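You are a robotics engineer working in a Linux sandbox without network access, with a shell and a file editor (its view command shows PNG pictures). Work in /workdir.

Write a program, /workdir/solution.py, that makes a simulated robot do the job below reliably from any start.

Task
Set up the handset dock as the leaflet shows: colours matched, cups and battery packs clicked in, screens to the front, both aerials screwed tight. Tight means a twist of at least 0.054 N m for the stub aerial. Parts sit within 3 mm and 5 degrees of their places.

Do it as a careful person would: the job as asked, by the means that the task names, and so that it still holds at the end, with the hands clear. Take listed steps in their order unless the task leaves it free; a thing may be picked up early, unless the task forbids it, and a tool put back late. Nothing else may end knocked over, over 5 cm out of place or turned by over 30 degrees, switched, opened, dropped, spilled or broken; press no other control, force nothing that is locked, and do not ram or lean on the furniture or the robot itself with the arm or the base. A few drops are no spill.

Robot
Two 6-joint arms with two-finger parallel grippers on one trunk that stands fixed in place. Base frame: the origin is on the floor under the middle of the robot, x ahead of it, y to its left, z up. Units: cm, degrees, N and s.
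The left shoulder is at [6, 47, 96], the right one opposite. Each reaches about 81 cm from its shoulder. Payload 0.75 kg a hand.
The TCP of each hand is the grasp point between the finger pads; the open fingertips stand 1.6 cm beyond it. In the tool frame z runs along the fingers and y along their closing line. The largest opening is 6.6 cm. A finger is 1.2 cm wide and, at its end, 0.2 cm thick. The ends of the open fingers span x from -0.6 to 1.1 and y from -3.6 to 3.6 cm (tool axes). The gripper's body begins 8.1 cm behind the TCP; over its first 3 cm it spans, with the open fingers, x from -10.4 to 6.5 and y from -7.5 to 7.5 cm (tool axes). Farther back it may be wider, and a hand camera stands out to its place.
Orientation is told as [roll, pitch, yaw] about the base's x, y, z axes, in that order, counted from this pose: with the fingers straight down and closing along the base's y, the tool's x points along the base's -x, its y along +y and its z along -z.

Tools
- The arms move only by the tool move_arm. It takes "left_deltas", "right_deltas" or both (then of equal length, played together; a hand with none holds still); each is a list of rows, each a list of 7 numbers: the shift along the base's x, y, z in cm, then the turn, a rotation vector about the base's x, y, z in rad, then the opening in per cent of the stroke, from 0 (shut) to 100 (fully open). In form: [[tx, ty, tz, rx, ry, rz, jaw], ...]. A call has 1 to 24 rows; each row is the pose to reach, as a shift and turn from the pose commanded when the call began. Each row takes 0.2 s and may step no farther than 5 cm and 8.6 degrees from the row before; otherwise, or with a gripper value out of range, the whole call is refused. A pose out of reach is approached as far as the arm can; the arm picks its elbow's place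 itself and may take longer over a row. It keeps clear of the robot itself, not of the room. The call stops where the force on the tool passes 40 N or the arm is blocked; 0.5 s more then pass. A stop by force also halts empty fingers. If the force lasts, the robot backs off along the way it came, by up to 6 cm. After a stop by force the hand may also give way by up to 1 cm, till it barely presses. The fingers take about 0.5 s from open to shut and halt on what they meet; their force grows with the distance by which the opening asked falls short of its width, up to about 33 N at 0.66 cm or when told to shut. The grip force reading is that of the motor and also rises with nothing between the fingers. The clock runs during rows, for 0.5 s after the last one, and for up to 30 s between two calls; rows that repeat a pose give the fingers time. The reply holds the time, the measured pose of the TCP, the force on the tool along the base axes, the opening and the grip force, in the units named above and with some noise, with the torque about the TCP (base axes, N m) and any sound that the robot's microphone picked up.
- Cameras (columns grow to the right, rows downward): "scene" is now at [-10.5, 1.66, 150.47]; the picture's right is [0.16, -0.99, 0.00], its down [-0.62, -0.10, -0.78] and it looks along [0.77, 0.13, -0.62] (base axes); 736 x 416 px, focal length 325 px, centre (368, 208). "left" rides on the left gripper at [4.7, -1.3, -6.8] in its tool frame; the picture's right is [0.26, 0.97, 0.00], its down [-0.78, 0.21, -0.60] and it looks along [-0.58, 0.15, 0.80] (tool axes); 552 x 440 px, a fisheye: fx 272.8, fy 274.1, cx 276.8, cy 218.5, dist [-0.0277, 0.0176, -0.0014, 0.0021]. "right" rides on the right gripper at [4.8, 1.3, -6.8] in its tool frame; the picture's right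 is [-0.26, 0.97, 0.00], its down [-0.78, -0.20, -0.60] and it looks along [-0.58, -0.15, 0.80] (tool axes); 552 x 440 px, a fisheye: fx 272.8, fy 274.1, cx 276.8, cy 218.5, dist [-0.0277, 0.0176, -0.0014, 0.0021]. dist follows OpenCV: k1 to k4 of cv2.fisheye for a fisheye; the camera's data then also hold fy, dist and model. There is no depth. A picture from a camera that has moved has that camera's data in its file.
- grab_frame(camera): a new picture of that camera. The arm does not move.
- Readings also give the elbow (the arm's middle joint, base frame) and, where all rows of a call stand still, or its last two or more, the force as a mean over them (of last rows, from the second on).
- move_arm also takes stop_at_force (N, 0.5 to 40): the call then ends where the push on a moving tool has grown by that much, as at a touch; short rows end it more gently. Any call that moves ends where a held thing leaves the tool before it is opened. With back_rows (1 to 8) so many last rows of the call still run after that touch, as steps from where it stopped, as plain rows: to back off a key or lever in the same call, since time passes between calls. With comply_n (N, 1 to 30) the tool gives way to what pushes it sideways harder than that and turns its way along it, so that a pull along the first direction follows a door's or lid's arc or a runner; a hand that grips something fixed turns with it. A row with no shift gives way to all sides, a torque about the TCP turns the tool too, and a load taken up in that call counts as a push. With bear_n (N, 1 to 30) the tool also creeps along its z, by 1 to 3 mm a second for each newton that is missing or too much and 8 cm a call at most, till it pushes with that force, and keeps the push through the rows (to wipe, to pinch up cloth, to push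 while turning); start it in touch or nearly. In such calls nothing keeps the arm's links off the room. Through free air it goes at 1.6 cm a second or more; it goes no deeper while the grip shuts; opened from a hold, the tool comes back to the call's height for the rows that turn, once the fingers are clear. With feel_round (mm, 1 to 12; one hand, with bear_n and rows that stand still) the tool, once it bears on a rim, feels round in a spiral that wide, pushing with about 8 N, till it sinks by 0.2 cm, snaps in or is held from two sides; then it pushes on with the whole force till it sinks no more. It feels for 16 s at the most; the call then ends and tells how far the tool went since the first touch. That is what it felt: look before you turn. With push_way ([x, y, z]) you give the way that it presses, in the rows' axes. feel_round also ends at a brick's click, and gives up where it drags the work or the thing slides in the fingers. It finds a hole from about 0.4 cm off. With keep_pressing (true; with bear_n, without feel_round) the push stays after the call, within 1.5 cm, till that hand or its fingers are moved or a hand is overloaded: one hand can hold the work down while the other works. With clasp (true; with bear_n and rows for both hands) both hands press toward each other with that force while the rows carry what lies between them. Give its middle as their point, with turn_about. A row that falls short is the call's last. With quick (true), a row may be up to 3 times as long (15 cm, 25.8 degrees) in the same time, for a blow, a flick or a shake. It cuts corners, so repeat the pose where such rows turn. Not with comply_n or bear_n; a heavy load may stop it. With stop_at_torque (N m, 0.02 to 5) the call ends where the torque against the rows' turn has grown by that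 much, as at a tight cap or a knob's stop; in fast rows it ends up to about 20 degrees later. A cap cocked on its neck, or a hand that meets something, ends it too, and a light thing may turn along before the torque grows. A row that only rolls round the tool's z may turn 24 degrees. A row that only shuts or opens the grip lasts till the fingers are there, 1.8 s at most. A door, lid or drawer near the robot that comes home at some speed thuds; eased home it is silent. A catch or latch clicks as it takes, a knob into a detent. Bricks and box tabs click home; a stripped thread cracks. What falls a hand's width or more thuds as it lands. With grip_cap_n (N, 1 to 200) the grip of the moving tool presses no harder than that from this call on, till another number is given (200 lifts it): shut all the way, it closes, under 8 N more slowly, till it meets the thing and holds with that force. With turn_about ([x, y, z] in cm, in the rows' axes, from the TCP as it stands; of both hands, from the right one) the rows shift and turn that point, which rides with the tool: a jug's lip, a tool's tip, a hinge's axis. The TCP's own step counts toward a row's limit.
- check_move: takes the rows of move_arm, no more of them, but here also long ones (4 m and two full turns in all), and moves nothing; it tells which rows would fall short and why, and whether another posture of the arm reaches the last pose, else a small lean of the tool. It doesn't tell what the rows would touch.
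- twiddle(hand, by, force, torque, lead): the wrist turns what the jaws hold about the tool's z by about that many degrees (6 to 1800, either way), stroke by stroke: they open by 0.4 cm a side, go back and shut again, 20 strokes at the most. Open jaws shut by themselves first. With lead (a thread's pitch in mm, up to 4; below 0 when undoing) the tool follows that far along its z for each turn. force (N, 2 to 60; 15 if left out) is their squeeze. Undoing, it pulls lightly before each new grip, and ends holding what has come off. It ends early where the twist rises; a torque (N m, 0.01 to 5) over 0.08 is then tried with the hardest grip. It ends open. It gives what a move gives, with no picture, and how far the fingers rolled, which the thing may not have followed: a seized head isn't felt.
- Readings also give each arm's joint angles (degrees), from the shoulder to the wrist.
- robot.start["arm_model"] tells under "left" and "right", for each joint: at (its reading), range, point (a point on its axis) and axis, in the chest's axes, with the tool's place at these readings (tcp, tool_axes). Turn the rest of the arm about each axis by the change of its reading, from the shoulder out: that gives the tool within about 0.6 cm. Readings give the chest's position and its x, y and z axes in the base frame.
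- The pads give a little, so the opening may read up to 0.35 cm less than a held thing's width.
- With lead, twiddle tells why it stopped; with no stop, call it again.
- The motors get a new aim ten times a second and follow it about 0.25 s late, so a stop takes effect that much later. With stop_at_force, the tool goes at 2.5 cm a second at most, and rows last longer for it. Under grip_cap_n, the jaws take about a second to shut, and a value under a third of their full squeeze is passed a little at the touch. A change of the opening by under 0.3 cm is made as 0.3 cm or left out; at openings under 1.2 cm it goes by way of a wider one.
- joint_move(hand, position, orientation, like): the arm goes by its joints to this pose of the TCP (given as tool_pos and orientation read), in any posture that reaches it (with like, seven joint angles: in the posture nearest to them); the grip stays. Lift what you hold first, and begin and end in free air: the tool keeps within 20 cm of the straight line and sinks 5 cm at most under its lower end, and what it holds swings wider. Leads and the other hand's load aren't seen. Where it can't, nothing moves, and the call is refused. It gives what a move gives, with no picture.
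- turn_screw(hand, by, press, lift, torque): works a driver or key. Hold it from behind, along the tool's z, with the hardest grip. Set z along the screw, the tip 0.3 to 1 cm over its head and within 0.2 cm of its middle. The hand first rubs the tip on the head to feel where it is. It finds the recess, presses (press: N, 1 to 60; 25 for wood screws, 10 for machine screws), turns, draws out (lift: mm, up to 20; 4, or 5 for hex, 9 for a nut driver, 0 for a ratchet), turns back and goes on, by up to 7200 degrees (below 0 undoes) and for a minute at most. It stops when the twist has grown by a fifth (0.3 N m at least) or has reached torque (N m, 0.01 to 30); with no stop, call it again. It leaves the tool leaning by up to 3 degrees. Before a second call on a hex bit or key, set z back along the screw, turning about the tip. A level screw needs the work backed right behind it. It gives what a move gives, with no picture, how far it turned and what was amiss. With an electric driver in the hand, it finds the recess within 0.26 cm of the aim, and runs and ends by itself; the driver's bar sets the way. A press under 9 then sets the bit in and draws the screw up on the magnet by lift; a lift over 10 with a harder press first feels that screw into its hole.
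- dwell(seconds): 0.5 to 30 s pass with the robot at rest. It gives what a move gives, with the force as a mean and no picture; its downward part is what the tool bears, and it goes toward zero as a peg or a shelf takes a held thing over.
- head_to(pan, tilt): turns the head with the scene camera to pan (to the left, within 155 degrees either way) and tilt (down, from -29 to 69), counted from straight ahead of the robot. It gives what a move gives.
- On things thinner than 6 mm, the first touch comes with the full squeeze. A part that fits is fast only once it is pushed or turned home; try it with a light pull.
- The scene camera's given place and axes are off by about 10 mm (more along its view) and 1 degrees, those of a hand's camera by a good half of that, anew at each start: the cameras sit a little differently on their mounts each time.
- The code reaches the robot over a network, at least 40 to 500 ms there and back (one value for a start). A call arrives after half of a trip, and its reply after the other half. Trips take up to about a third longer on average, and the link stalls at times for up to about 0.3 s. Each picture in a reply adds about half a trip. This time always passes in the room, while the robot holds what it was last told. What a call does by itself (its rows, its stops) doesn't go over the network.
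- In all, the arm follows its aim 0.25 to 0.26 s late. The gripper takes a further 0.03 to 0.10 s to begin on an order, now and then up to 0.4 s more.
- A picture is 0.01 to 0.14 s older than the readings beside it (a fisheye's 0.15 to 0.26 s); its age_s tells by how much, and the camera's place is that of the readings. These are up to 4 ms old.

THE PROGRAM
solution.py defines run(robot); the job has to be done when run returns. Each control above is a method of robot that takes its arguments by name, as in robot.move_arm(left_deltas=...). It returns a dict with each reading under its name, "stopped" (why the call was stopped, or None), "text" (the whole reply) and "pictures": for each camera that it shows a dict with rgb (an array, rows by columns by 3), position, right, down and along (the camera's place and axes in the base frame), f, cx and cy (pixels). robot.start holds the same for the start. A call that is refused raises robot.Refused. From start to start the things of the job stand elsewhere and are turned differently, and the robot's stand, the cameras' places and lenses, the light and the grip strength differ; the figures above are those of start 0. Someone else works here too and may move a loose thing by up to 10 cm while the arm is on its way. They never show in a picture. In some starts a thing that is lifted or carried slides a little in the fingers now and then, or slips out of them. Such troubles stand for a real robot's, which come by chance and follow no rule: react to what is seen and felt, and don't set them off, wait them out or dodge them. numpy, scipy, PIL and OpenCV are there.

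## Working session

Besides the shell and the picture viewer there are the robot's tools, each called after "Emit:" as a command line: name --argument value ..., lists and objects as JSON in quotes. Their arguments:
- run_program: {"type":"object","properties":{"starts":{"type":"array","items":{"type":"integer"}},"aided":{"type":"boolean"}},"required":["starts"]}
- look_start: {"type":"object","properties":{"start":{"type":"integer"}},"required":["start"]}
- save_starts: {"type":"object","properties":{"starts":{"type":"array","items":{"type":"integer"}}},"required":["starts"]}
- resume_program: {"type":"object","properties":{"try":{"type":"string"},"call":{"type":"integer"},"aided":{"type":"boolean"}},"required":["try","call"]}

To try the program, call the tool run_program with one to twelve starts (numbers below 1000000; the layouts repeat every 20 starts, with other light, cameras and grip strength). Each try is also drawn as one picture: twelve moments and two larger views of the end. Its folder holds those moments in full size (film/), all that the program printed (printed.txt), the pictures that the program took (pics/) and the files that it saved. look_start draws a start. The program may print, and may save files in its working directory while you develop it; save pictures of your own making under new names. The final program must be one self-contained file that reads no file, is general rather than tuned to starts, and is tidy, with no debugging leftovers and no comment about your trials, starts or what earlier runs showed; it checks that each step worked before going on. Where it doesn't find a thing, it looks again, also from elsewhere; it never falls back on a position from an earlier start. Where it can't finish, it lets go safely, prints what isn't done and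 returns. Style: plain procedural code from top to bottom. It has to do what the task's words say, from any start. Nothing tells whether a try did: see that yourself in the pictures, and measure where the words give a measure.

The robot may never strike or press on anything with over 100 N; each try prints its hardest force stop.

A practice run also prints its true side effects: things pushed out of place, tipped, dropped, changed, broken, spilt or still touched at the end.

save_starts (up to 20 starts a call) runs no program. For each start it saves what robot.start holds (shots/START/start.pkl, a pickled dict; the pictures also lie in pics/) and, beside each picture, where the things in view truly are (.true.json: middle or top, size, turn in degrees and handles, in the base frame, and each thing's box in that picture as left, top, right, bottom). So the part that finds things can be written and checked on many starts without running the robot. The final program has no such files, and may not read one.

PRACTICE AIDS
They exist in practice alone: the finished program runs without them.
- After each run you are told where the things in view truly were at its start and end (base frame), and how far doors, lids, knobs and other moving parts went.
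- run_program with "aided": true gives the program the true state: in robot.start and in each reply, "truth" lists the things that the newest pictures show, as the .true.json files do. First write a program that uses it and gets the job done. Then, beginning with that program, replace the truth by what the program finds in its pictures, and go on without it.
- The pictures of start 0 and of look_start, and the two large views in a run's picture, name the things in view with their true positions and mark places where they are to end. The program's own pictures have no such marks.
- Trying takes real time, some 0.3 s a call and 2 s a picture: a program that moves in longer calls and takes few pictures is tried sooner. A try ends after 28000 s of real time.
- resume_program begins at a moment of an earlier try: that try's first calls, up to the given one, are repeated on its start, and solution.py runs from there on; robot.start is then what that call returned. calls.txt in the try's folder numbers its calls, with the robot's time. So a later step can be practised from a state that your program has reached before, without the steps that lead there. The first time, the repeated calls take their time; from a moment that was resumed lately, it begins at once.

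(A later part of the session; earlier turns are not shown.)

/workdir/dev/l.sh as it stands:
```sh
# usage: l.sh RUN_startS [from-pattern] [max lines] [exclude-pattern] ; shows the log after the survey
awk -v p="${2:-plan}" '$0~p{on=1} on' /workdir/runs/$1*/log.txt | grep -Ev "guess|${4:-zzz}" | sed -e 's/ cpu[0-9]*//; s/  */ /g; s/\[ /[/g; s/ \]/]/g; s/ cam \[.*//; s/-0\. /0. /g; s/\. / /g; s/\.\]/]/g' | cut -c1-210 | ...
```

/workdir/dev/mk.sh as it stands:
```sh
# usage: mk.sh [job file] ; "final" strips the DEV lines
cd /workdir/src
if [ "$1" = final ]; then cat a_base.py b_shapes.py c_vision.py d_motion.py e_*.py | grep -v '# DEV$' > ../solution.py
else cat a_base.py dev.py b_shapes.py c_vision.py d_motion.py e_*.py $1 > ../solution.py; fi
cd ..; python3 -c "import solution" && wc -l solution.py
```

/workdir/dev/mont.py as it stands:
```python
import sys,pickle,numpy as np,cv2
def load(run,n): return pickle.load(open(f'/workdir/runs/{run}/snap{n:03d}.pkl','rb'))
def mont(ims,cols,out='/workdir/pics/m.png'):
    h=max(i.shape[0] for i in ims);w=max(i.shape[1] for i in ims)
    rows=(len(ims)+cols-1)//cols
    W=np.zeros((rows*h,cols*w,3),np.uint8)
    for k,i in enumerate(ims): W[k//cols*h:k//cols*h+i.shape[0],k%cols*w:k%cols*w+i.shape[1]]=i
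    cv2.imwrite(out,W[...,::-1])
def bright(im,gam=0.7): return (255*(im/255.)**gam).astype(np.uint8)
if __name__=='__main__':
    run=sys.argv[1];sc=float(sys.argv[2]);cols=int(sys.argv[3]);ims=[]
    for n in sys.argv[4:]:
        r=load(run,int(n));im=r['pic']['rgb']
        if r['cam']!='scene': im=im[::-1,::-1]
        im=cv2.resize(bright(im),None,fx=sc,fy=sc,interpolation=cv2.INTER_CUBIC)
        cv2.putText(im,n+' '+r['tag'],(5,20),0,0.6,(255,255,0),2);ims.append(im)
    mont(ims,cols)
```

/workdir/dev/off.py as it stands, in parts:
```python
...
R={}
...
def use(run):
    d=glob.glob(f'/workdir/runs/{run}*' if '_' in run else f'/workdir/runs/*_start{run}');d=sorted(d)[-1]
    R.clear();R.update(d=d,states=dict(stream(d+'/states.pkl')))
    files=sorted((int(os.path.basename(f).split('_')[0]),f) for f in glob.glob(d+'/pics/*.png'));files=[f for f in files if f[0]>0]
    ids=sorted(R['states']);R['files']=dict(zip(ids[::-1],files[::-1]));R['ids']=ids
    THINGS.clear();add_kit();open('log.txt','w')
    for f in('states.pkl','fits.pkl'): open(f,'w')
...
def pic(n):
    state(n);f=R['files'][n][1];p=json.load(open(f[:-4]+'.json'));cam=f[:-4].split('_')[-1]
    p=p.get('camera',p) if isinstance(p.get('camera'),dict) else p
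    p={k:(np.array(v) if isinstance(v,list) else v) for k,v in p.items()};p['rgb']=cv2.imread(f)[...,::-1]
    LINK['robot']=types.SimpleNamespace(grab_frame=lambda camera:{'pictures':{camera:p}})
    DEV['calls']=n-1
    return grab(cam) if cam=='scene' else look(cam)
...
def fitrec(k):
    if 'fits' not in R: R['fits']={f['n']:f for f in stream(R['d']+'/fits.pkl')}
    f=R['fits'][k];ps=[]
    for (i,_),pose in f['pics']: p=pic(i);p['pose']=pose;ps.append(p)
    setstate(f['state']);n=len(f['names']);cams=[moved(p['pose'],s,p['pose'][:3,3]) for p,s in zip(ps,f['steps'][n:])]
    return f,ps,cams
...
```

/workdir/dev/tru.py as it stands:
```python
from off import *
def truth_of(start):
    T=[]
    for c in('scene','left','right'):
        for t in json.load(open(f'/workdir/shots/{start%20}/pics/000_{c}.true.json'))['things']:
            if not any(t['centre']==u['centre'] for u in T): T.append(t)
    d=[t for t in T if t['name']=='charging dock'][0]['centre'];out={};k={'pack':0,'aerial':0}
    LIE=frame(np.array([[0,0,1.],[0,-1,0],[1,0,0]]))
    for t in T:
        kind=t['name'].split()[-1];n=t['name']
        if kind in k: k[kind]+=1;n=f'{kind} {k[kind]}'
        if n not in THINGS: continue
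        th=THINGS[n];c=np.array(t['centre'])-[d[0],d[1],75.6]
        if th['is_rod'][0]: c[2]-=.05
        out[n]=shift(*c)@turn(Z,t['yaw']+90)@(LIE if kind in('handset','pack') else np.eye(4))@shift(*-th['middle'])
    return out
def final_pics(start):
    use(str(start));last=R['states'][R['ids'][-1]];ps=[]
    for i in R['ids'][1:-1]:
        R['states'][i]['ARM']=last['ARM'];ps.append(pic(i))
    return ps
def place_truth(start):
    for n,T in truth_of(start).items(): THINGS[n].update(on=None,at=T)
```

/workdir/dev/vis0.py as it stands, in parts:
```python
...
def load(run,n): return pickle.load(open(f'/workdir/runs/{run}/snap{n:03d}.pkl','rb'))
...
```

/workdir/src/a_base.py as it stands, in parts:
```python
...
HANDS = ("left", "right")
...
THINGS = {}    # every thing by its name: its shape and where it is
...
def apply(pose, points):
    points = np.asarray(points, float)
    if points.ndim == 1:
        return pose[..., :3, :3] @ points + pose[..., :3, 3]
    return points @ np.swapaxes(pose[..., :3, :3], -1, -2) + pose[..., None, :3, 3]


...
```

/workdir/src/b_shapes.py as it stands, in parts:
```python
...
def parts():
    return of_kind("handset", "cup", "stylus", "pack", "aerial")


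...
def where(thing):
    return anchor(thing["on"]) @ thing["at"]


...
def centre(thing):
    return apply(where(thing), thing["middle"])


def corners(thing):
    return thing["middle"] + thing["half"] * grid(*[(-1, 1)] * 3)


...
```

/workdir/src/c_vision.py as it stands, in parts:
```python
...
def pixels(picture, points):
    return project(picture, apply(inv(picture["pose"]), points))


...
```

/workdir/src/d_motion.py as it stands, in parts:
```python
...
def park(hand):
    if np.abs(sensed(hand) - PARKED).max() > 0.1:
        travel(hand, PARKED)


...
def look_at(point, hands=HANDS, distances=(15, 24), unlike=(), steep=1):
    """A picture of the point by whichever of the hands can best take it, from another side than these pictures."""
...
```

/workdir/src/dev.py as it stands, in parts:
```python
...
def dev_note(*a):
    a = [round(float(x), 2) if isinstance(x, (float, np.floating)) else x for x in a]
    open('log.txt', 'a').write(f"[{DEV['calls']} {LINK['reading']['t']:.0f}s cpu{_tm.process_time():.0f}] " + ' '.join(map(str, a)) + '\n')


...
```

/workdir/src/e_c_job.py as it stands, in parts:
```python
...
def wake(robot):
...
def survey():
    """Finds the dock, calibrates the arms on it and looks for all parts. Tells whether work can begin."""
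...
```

View /workdir/pics/m.png

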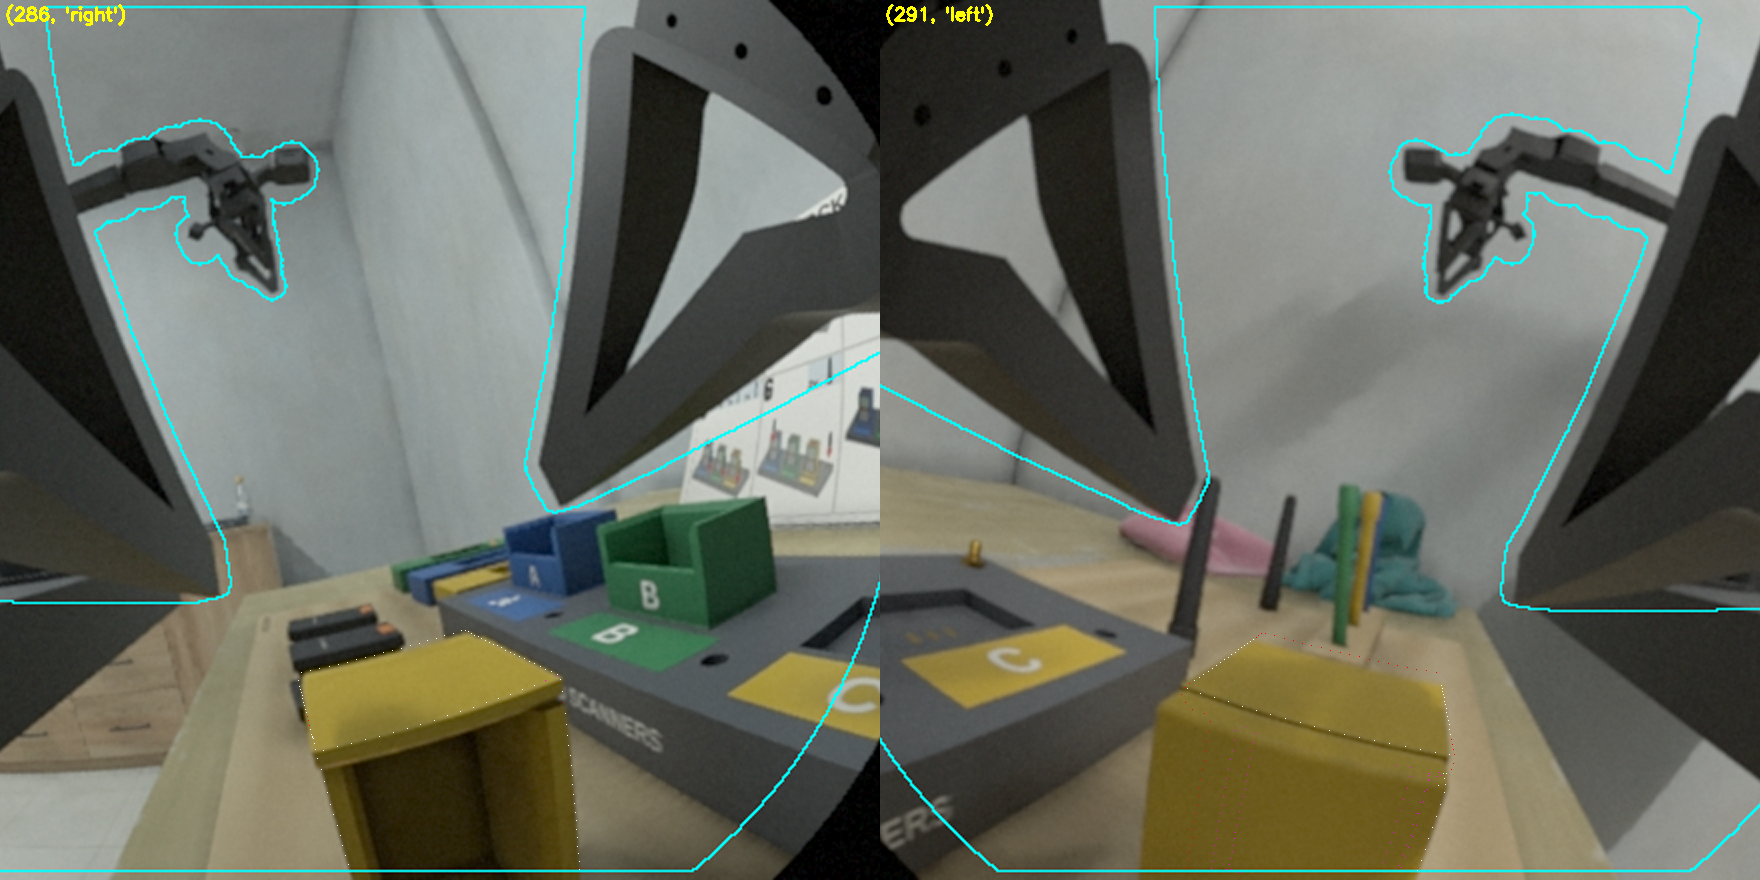

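```bash
cd /workdir; cat > dev/z.py <<'EOF'
"""z.py RUN scale cols  n:x:y:w:h ... : raw crops (rotated by 180) with pixel ticks"""
from off import *
use(sys.argv[1]);sc=float(sys.argv[2]);ims=[]
for a in sys.argv[4:]:
    n,x,y,w,h=map(int,a.split(':'));im=cv2.imread(R['files'][n][1])[::-1,::-1,::-1]
    c=im[y:y+h,x:x+w].astype(float);c=(255*np.clip(c/np.percentile(c,99.5),0,1)**0.6).astype(np.uint8)
    c=cv2.resize(c,None,fx=sc,fy=sc,interpolation=cv2.INTER_CUBIC);cv2.putText(c,str(n),(5,20),0,0.6,(255,255,0),2);ims.append(c)
mont(ims,int(sys.argv[3]))
EOF
python3 - <<'EOF'
import sys;sys.path.insert(0,'/workdir/dev')
from off import *
use('014_start10')
for k in (78,75,122,126,127,132,133,146):
    f,ps,cams=fitrec(k);t=THINGS[f['names'][0]];q=pixels(ps[0],apply(where(t),corners(t)));q=np.array([551,439])-q
    print(k,ps[0]['id'],q.min(0).round(),q.max(0).round())
EOF
```

```text
78 (92, 'right') [236. 214.] [361. 371.]
75 (69, 'right') [225. 205.] [369. 383.]
122 (180, 'left') [197. 238.] [327. 406.]
126 (206, 'right') [233. 207.] [362. 369.]
127 (210, 'left') [195. 241.] [322. 406.]
132 (248, 'left') [195. 232.] [329. 405.]
133 (251, 'right') [240. 204.] [354. 353.]
146 (286, 'right') [249. 314.] [393. 506.]
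```

```bash
cd /workdir; python3 dev/z.py 014_start10 3.4 3 69:210:200:175:190 180:180:225:175:190 206:210:190:175:190 251:210:180:175:190 286:255:235:175:190 291:135:250:175:190
```

```text
(no output)
```

View /workdir/pics/m.png

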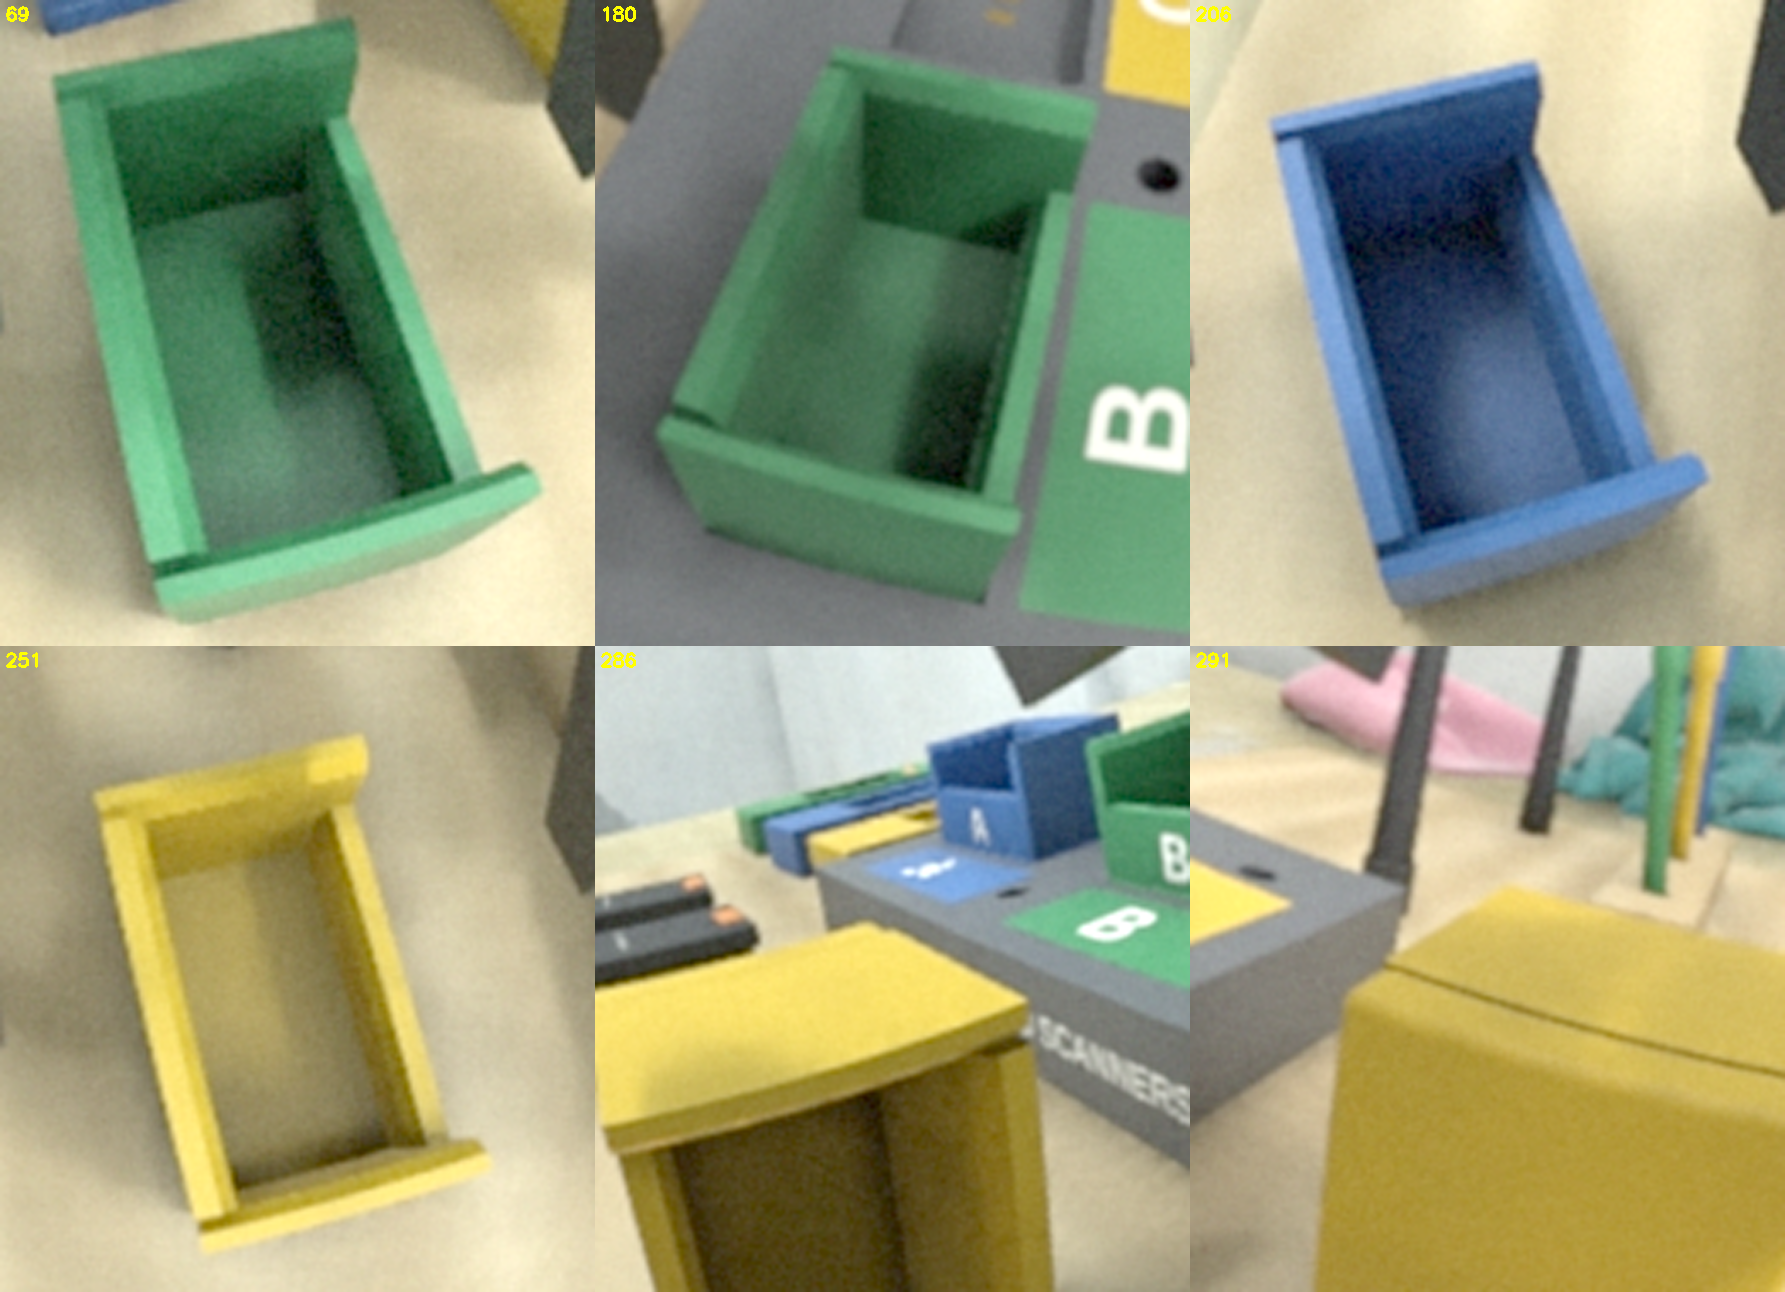

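```bash
cd /workdir
cat > src/x_shots.py <<'EOF'


def run(robot):
    wake(robot)
    if survey():
        todo = [(centre(t), t["name"]) for t in parts() if t["name"] in ("blue handset", "yellow handset", "green cup", "yellow cup", "pack 1", "pack 2", "aerial 1", "aerial 2", "green stylus", "blue stylus")]
        todo += [(np.array([4.43, 14.8, 3.5]), "stud"), (np.array([4.43, -14.8, 3.5]), "stud"), (np.array([-1, 9, 3.]), "pocket")]
        for point, name in sorted(todo, key=lambda p: p[0][1]):
            pictures = []
            for k in range(4):
                pictures += look_at(point, HANDS, (12, 18), pictures, steep=0.3)
                if pictures:
                    dev_note("SHOT", name, pictures[-1]["id"])
        for hand in HANDS:
            park(hand)
EOF
sh dev/mk.sh x_shots.py
```

```text
1606 solution.py
```

Emit:
run_program --starts '[3]'

```text
start 3: the program ran to its end; ended at 425 s after 188 calls; force stops 0; side effects: none; picture: runs/015_start3/film.png
truly, at the start (base frame, cm): blue handset middle [44.0, 26.5, 76.9], turned -88.0 degrees; blue stylus middle [31.2, -39.9, 81.0], turned -90.0 degrees; green handset middle [44.0, 35.0, 76.9], turned -92.0 degrees; green stylus middle [31.2, -28.9, 81.0], turned -90.0 degrees; yellow handset middle [44.0, 18.0, 76.9], turned -89.0 degrees; yellow stylus middle [31.2, -34.4, 81.0], turned -90.0 degrees; blue cup middle [48.0, -39.0, 77.7], turned -86.0 degrees; battery pack middle [29.5, 21.0, 76.5], turned -93.0 degrees; green cup middle [48.0, -28.5, 77.7], turned -93.0 degrees; battery pack middle [29.5, 13.0, 76.5], turned -88.0 degrees; yellow cup middle [39.5, -34.5, 77.7], turned -88.0 degrees; battery pack middle [30.7, 4.8, 76.5], turned 32.0 degrees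; stub aerial middle [38.5, -26.5, 80.2], turned -90.0 degrees; stub aerial middle [38.5, -42.5, 80.2], turned -90.0 degrees; charging dock middle [41.5, -4.0, 77.6], turned -90.0 degrees; dock board middle [38.0, -4.0, 76.4], turned -90.0 degrees
truly, at the end (base frame, cm): blue handset middle [44.0, 26.5, 76.9], turned -88.0 degrees; blue stylus middle [31.2, -39.9, 81.0], turned -90.0 degrees; green handset middle [44.0, 35.0, 76.9], turned -92.0 degrees; green stylus middle [31.2, -28.9, 81.0], turned -90.0 degrees; yellow handset middle [43.4, 19.5, 76.9], turned -93.0 degrees; yellow stylus middle [31.2, -34.4, 81.0], turned -90.0 degrees; blue cup middle [47.9, -39.2, 77.7], turned -83.0 degrees; battery pack middle [29.5, 21.0, 76.5], turned -93.0 degrees; green cup middle [48.0, -28.5, 77.7], turned -93.0 degrees; battery pack middle [29.5, 13.0, 76.5], turned -88.0 degrees; yellow cup middle [39.5, -34.5, 77.7], turned -88.0 degrees; battery pack middle [24.4, 1.0, 76.5], turned 32.0 degrees; stub aerial middle [38.5, -26.5, 80.2], turned -90.0 degrees; stub aerial middle [38.5, -42.5, 80.2], turned -90.0 degrees; teal t-shirt middle [32.1, -63.6, 78.7], its own corners (two of the hem, then the upper outer ends) [[32.0, -71.6, 75.2], [30.9, -64.2, 75.1], [41.4, -58.7, 75.1], [23.8, -69.0, 75.1]], the middle of its top edge [33.4, -55.2, 75.5], 19% lying open; washcloth middle [53.0, -59.8, 77.2], its own corners [[51.9, -64.6, 75.3], [59.1, -55.8, 75.3], [49.6, -57.7, 78.9], [43.7, -66.8, 75.3]], 28% lying open
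```

```bash
cd /workdir; grep SHOT runs/015_start3/log.txt | sed -e 's/.*SHOT//' | tr -d "\n'" ; cat > dev/crops.py <<'EOF'
"""crops.py RUN scale cols size name n n n ... : crops about a thing"""
from off import *
use(sys.argv[1]);sc=float(sys.argv[2]);size=int(sys.argv[4]);ims=[];name=None
for a in sys.argv[5:]:
    if not a.isdigit(): name=a;continue
    p=pic(int(a));pt=centre(THINGS[name]) if name in THINGS else np.array(eval(name),float)
    x,y=pixels(p,pt);x=int(np.clip(x-size/2,0,552-size));y=int(np.clip(y-size/2,0,440-size))
    c=p['rgb'][y:y+size,x:x+size][::-1,::-1].astype(float);c=(255*np.clip(c/np.percentile(c,99),0,1)**0.55).astype(np.uint8)
    c=cv2.resize(c,None,fx=sc,fy=sc,interpolation=cv2.INTER_CUBIC);cv2.putText(c,a,(5,20),0,0.6,(255,255,0),2);ims.append(c)
mont(ims,int(sys.argv[3]))
EOF
```

```text
 aerial 1 (71, right) aerial 1 (73, right) aerial 1 (75, right) aerial 1 (78, right) blue stylus (80, right) blue stylus (82, right) blue stylus (84, right) blue stylus (87, right) yellow cup (89, right) yellow cup (91, right) yellow cup (94, right) yellow cup (96, right) green stylus (98, right) green stylus (100, right) green stylus (103, right) green stylus (105, right) green cup (107, right) green cup (109, right) green cup (112, right) green cup (114, right) aerial 2 (116, right) aerial 2 (118, right) aerial 2 (120, right) aerial 2 (123, right) stud (125, right) stud (127, right) stud (129, right) stud (131, right) pack 2 (133, right) pack 2 (135, right) pack 2 (139, left) pack 2 (142, left) pocket (144, left) pocket (146, left) pocket (150, right) pocket (153, left) stud (155, left) stud (157, left) stud (159, left) stud (161, left) yellow handset (163, left) yellow handset (165, left) yellow handset (167, left) yellow handset (170, left) pack 1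 (172, left) pack 1 (174, left) pack 1 (176, left) pack 1 (178, left) blue handset (180, left) blue handset (182, left) blue handset (184, left) blue handset (187, left)
```

```bash
cd /workdir; python3 dev/crops.py 015_start3 2.4 4 190 "aerial 1" 71 73 75 78 "blue stylus" 80 82 84 87 "pack 1" 172 174 176 178
```

```text
(no output)
```

View /workdir/pics/m.png

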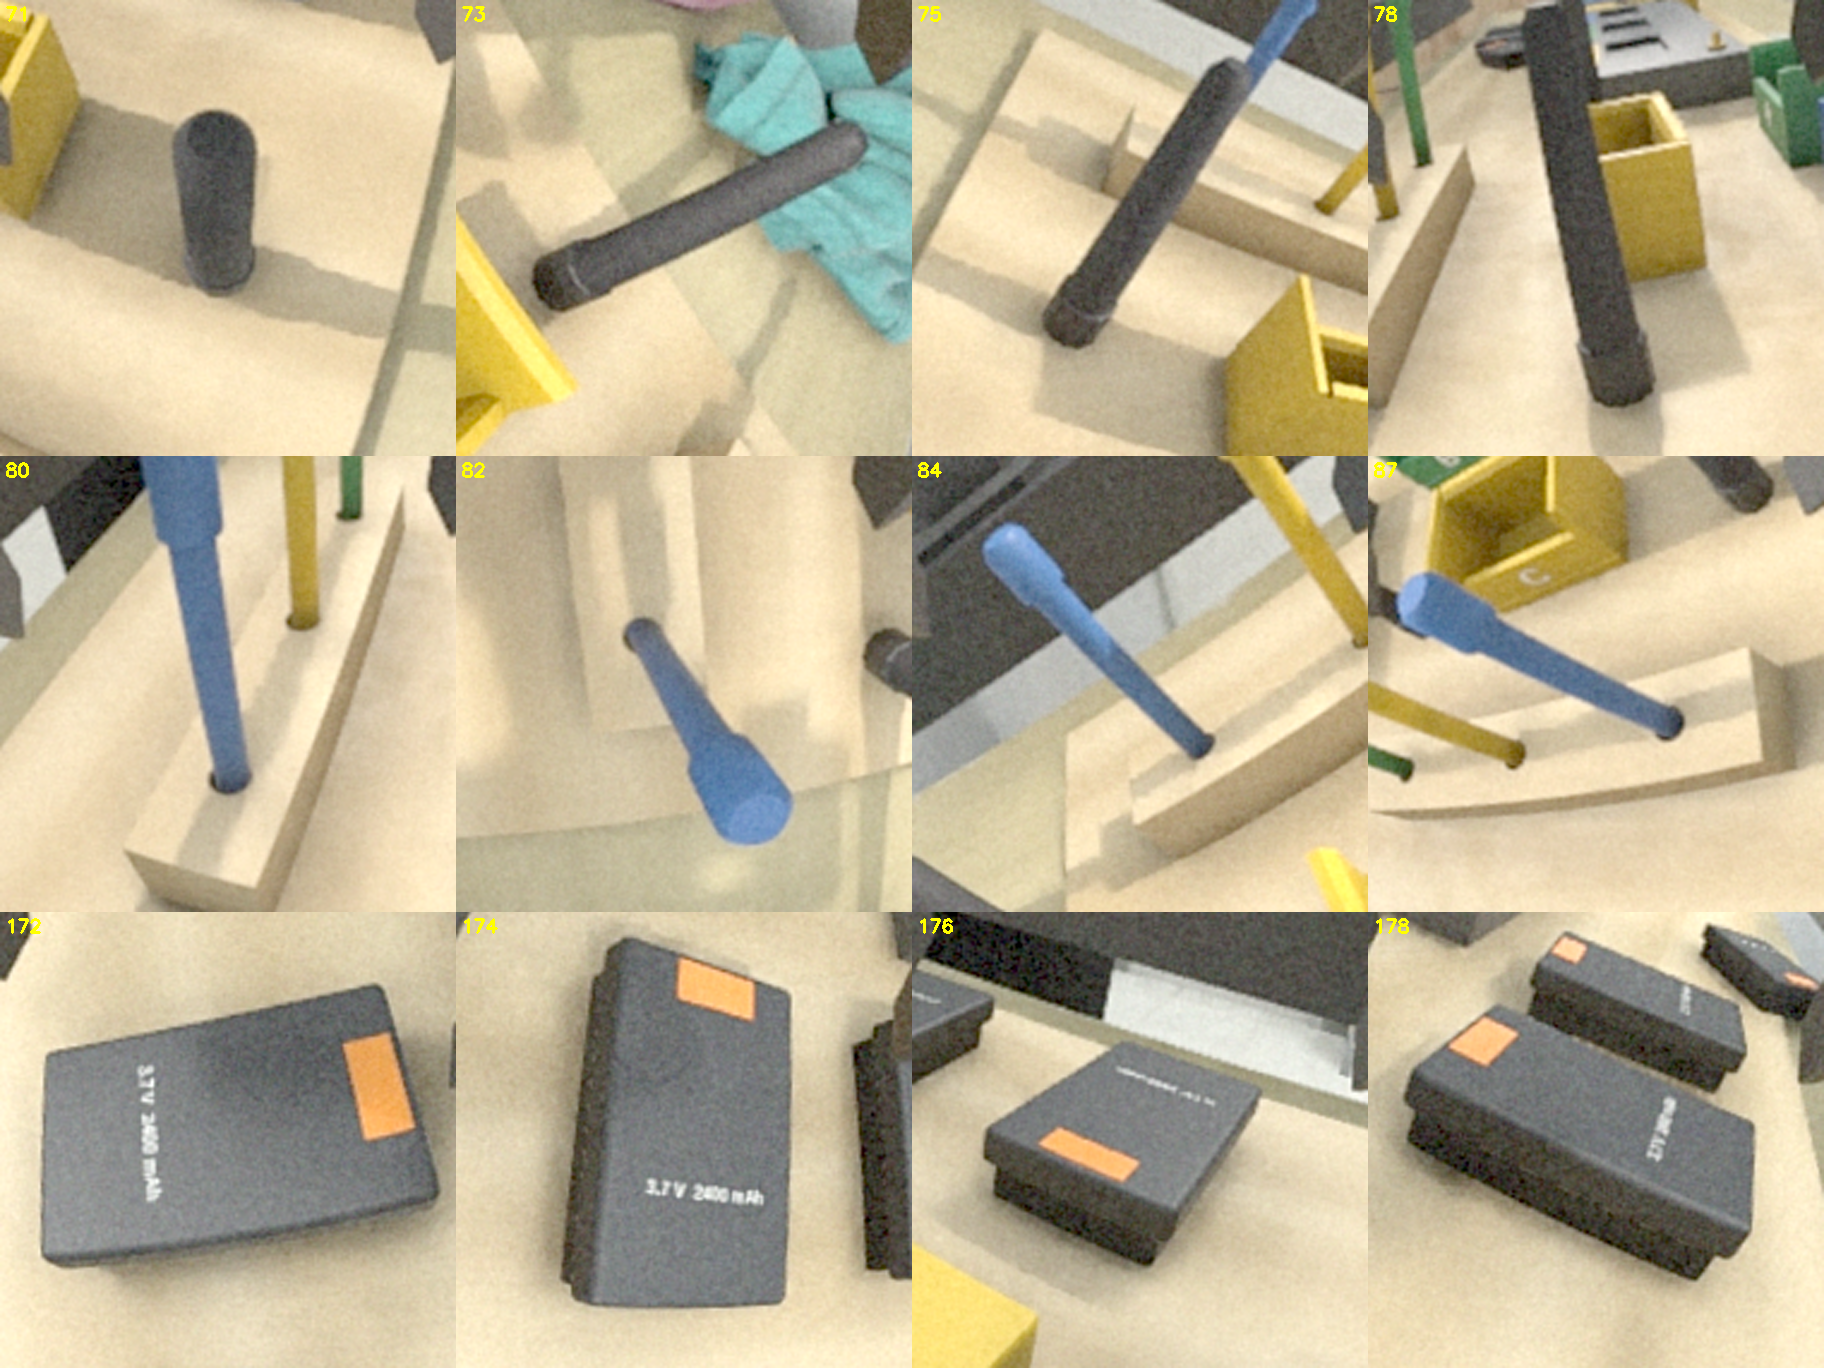

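```bash
cd /workdir; python3 dev/crops.py 015_start3 2.0 3 300 "yellow handset" 163 165 170 "blue handset" 180 184 187; cp pics/m.png pics/m1.png;  python3 dev/crops.py 015_start3 4 4 100 "4.43,14.8,3.5" 155 157 159 161 "0,11,2.9" 144 146 "-3.6,6,2.9" 150 153
```

```text
(no output)
```

View /workdir/pics/m1.png

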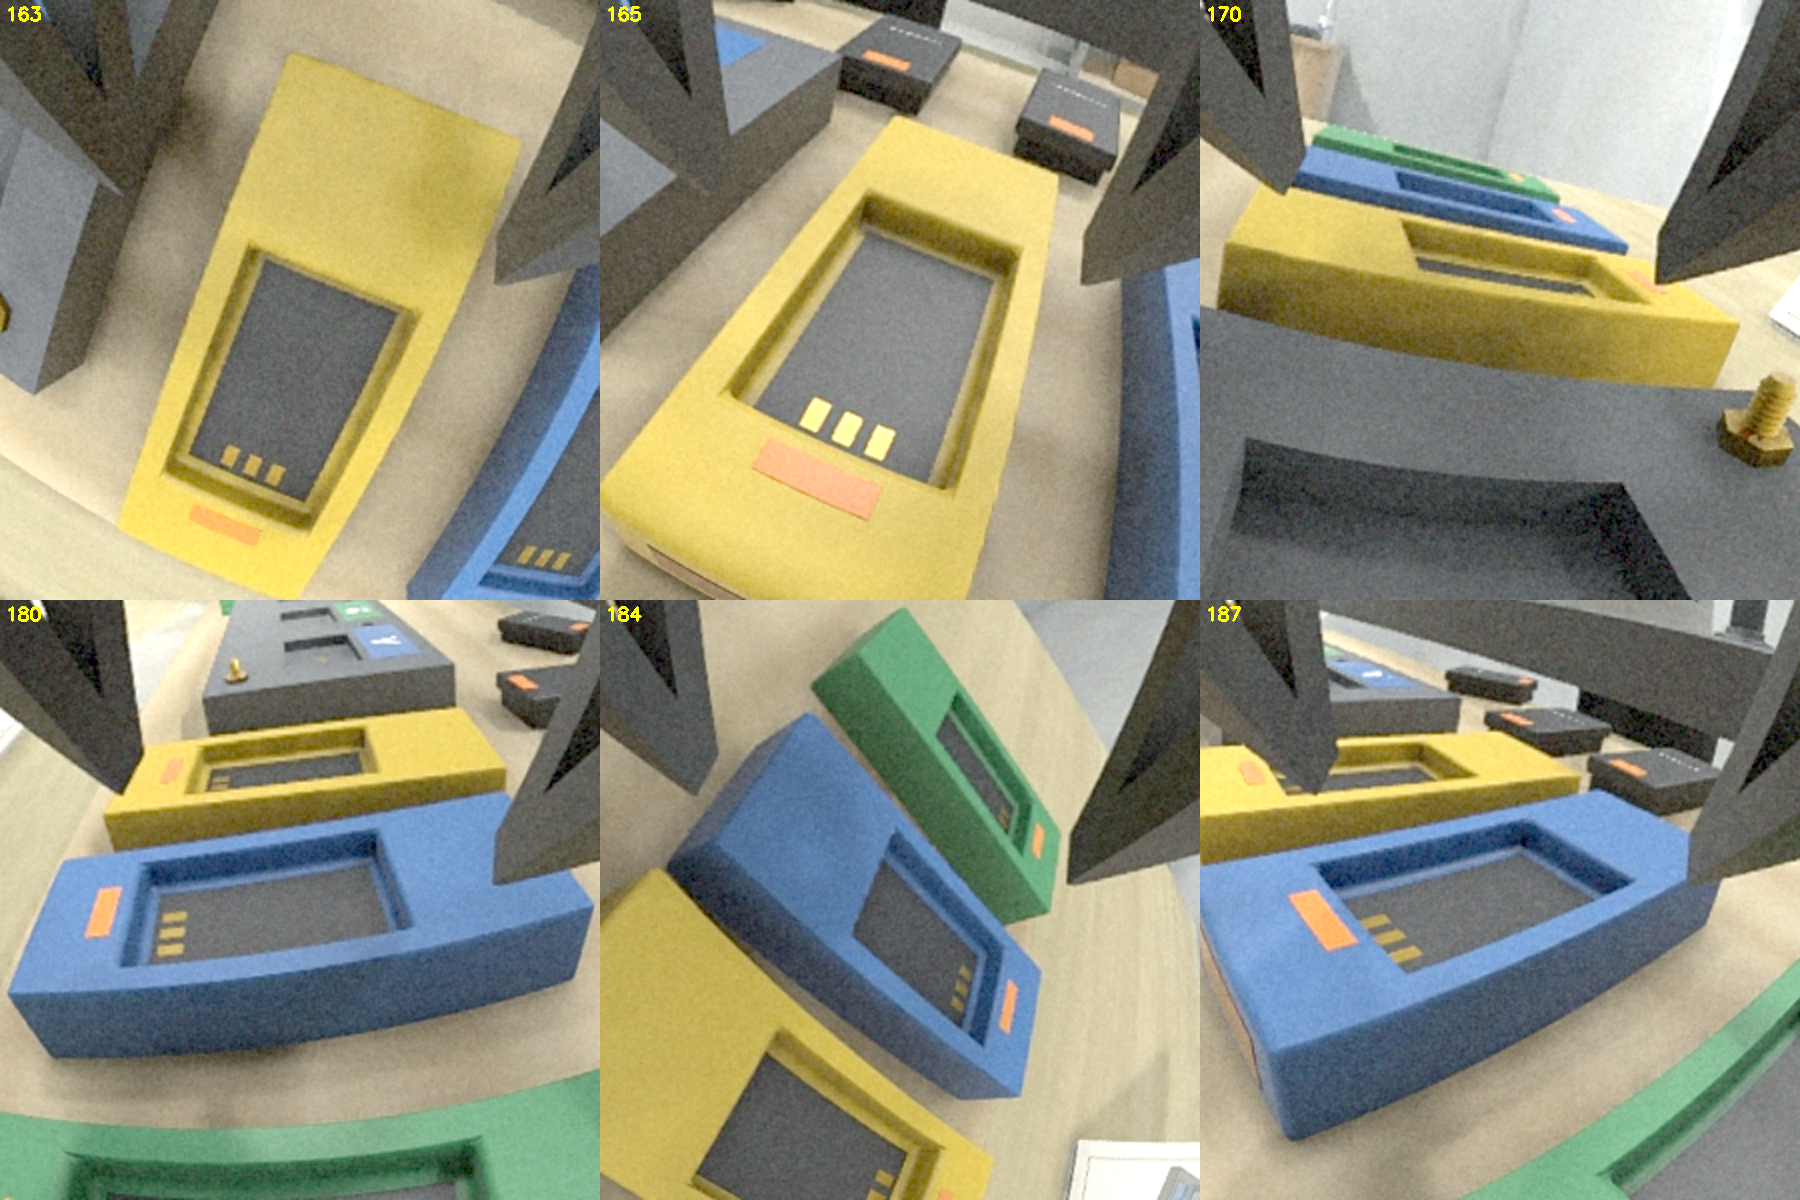

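View /workdir/pics/m.png

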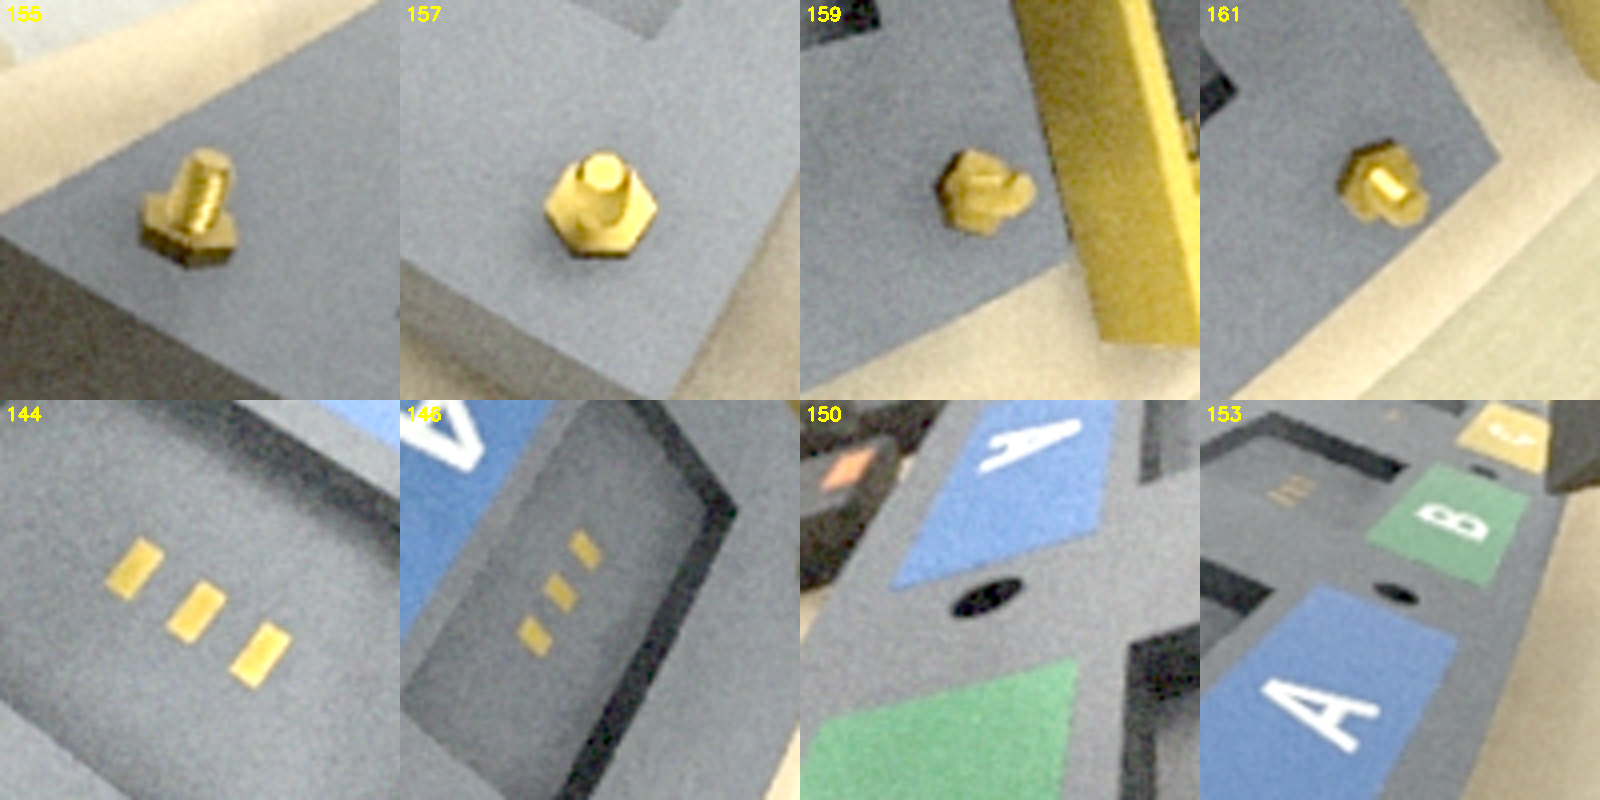

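```bash
cd /workdir; python3 - <<'EOF'
import json
seen={}
for c in('scene','left','right'):
    for t in json.load(open(f'/workdir/shots/3/pics/000_{c}.true.json'))['things']:
        k=t['name'].split()[-1]
        if k not in seen: seen[k]=1;print({a:b for a,b in t.items() if a!='box'})
EOF
grep -n "is_rod\|\"low\"\|\"high\"\|ROUNDING\|outline\|KEEP_OUT\|box(" src/[c-e]*.py src/dev.py dev/tru.py dev/dry.py | cut -c1-120; cp -r src /tmp/src_old
```

```text
{'name': 'blue handset', 'centre': [44.0, 26.5, 76.9], 'size': [5.2, 13.0, 2.6], 'yaw': -88.0, 'tilt': 0, 'foot_top_z': [75.6, 78.2]}
{'name': 'blue stylus', 'centre': [31.2, -39.9, 81.0], 'size': [1.1, 1.1, 10.0], 'yaw': -90.0, 'tilt': 3, 'foot_top_z': [76.0, 86.0]}
{'name': 'blue cup', 'centre': [48.0, -39.0, 77.7], 'size': [6.2, 3.8, 4.2], 'yaw': -86.0, 'tilt': 0, 'foot_top_z': [75.6, 79.8]}
{'name': 'battery pack', 'centre': [29.5, 21.0, 76.5], 'size': [4.2, 6.6, 1.8], 'yaw': -93.0, 'tilt': 0, 'foot_top_z': [75.6, 77.4]}
{'name': 'stub aerial', 'centre': [38.5, -26.5, 80.2], 'size': [1.6, 1.6, 9.2], 'yaw': -90.0, 'tilt': 0, 'foot_top_z': [75.6, 84.8]}
{'name': 'charging dock', 'centre': [41.5, -4.0, 77.6], 'size': [33.0, 12.0, 4.0], 'yaw': -90.0, 'tilt': 0, 'foot_top_z': [75.6, 79.6]}
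{'name': 'dock board', 'centre': [38.0, -4.0, 76.4], 'size': [86.0, 30.0, 2.8], 'yaw': -90.0, 'tilt': 0, 'foot_top_z': [75.0, 77.8]}
src/c_vision.py:101:    first, second = (thing["low"] - eye) * inverse, (thing["high"] - eye) * inverse
src/c_vision.py:103:    rods, middles = thing["is_rod"], (thing["low"] + thing["high"]) / 2
src/c_vision.py:105:        offset, radius = eye[:2] - middles[rods, :2], (thing["high"] - thing["low"])[rods, 0] / 2
src/c_vision.py:139:    """The points of the thing's outline that should show as edges, with the change of colour across
src/c_vision.py:141:    points, along = apply(pose, thing["outline"][:, :3]), thing["outline"][:, 3:6] @ pose[:3, :3].T
src/c_vision.py:142:    inward, radius = thing["outline"][:, 6:9] @ pose[:3, :3].T, thing["outline"][:, 9]
src/c_vision.py:159:    points = points + ROUNDING.get(thing["kind"], 0) * (cut - np.clip(cut, -1, 1)) * across
src/c_vision.py:303:            for low, high, tint in zip(other["low"], other["high"], other["tint"]):
src/c_vision.py:315:    """The evidence inside the thing's outline less that close around it, summed over the pictures."
src/c_vision.py:316:    inner = thing["half"] * ([0.68, 0.68, 1] if thing["is_rod"][0] else 1)
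src/c_vision.py:339:    if thing["is_rod"][0] and pose[2, 2] < 0.7:
src/c_vision.py:349:    """The likeliest resting poses of the thing within these bounds, by its outline alone, with thei
src/c_vision.py:352:    spacing = 0.4 if thing["is_rod"][0] else 0.8
src/c_vision.py:362:        yaws = [0] if thing["is_rod"][0] and up is Z else np.arange(0, 180, 15)
src/c_vision.py:375:    """Fits the thing each way round that has this outline. Returns the best credit and its pose, or
src/c_vision.py:377:    for flip in [np.eye(4), turn(X, 180)] + ([] if thing["is_rod"][0] else [turn(Y, 180), turn(Z, 18
src/c_vision.py:379:        if thing["is_rod"][0] and flipped[2, 2] < -0.7:
src/d_motion.py:6:KEEP_OUT = [box(22, 60, -30, 40, -5, 30, None), box(-24, 60, 47, 80, -5, 5, None),
src/d_motion.py:7:            box(-24, 60, -80, -47, -5, 7, None), box(-70, -24, -80, 80, -5, 10, None)]
src/d_motion.py:86:    keep_out = [(shift(*(low + high) / 2), (high - low) / 2) for _, low, high, _ in KEEP_OUT]
src/d_motion.py:101:    blocks += [(shift(*(low + high) / 2), (high - low) / 2) for _, low, high, _ in KEEP_OUT]
src/dev.py:14:    return dict(ARM={h: dict(a) for h, a in ARM.items()}, things={n: {k: t[k] for k in t if k not in ('low
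src/e_a_plan.py:34:    return turn(Z, np.arange(0, 360, 15 if thing["is_rod"][0] else 360))
src/e_a_plan.py:76:            yaws = [0] if thing["is_rod"][0] and up is Z else np.arange(0, 360, 30)
src/dev.py:14:    return dict(ARM={h: dict(a) for h, a in ARM.items()}, things={n: {k: t[k] for k in t if k not in ('low
dev/tru.py:14:        if th['is_rod'][0]: c[2]-=.05
```

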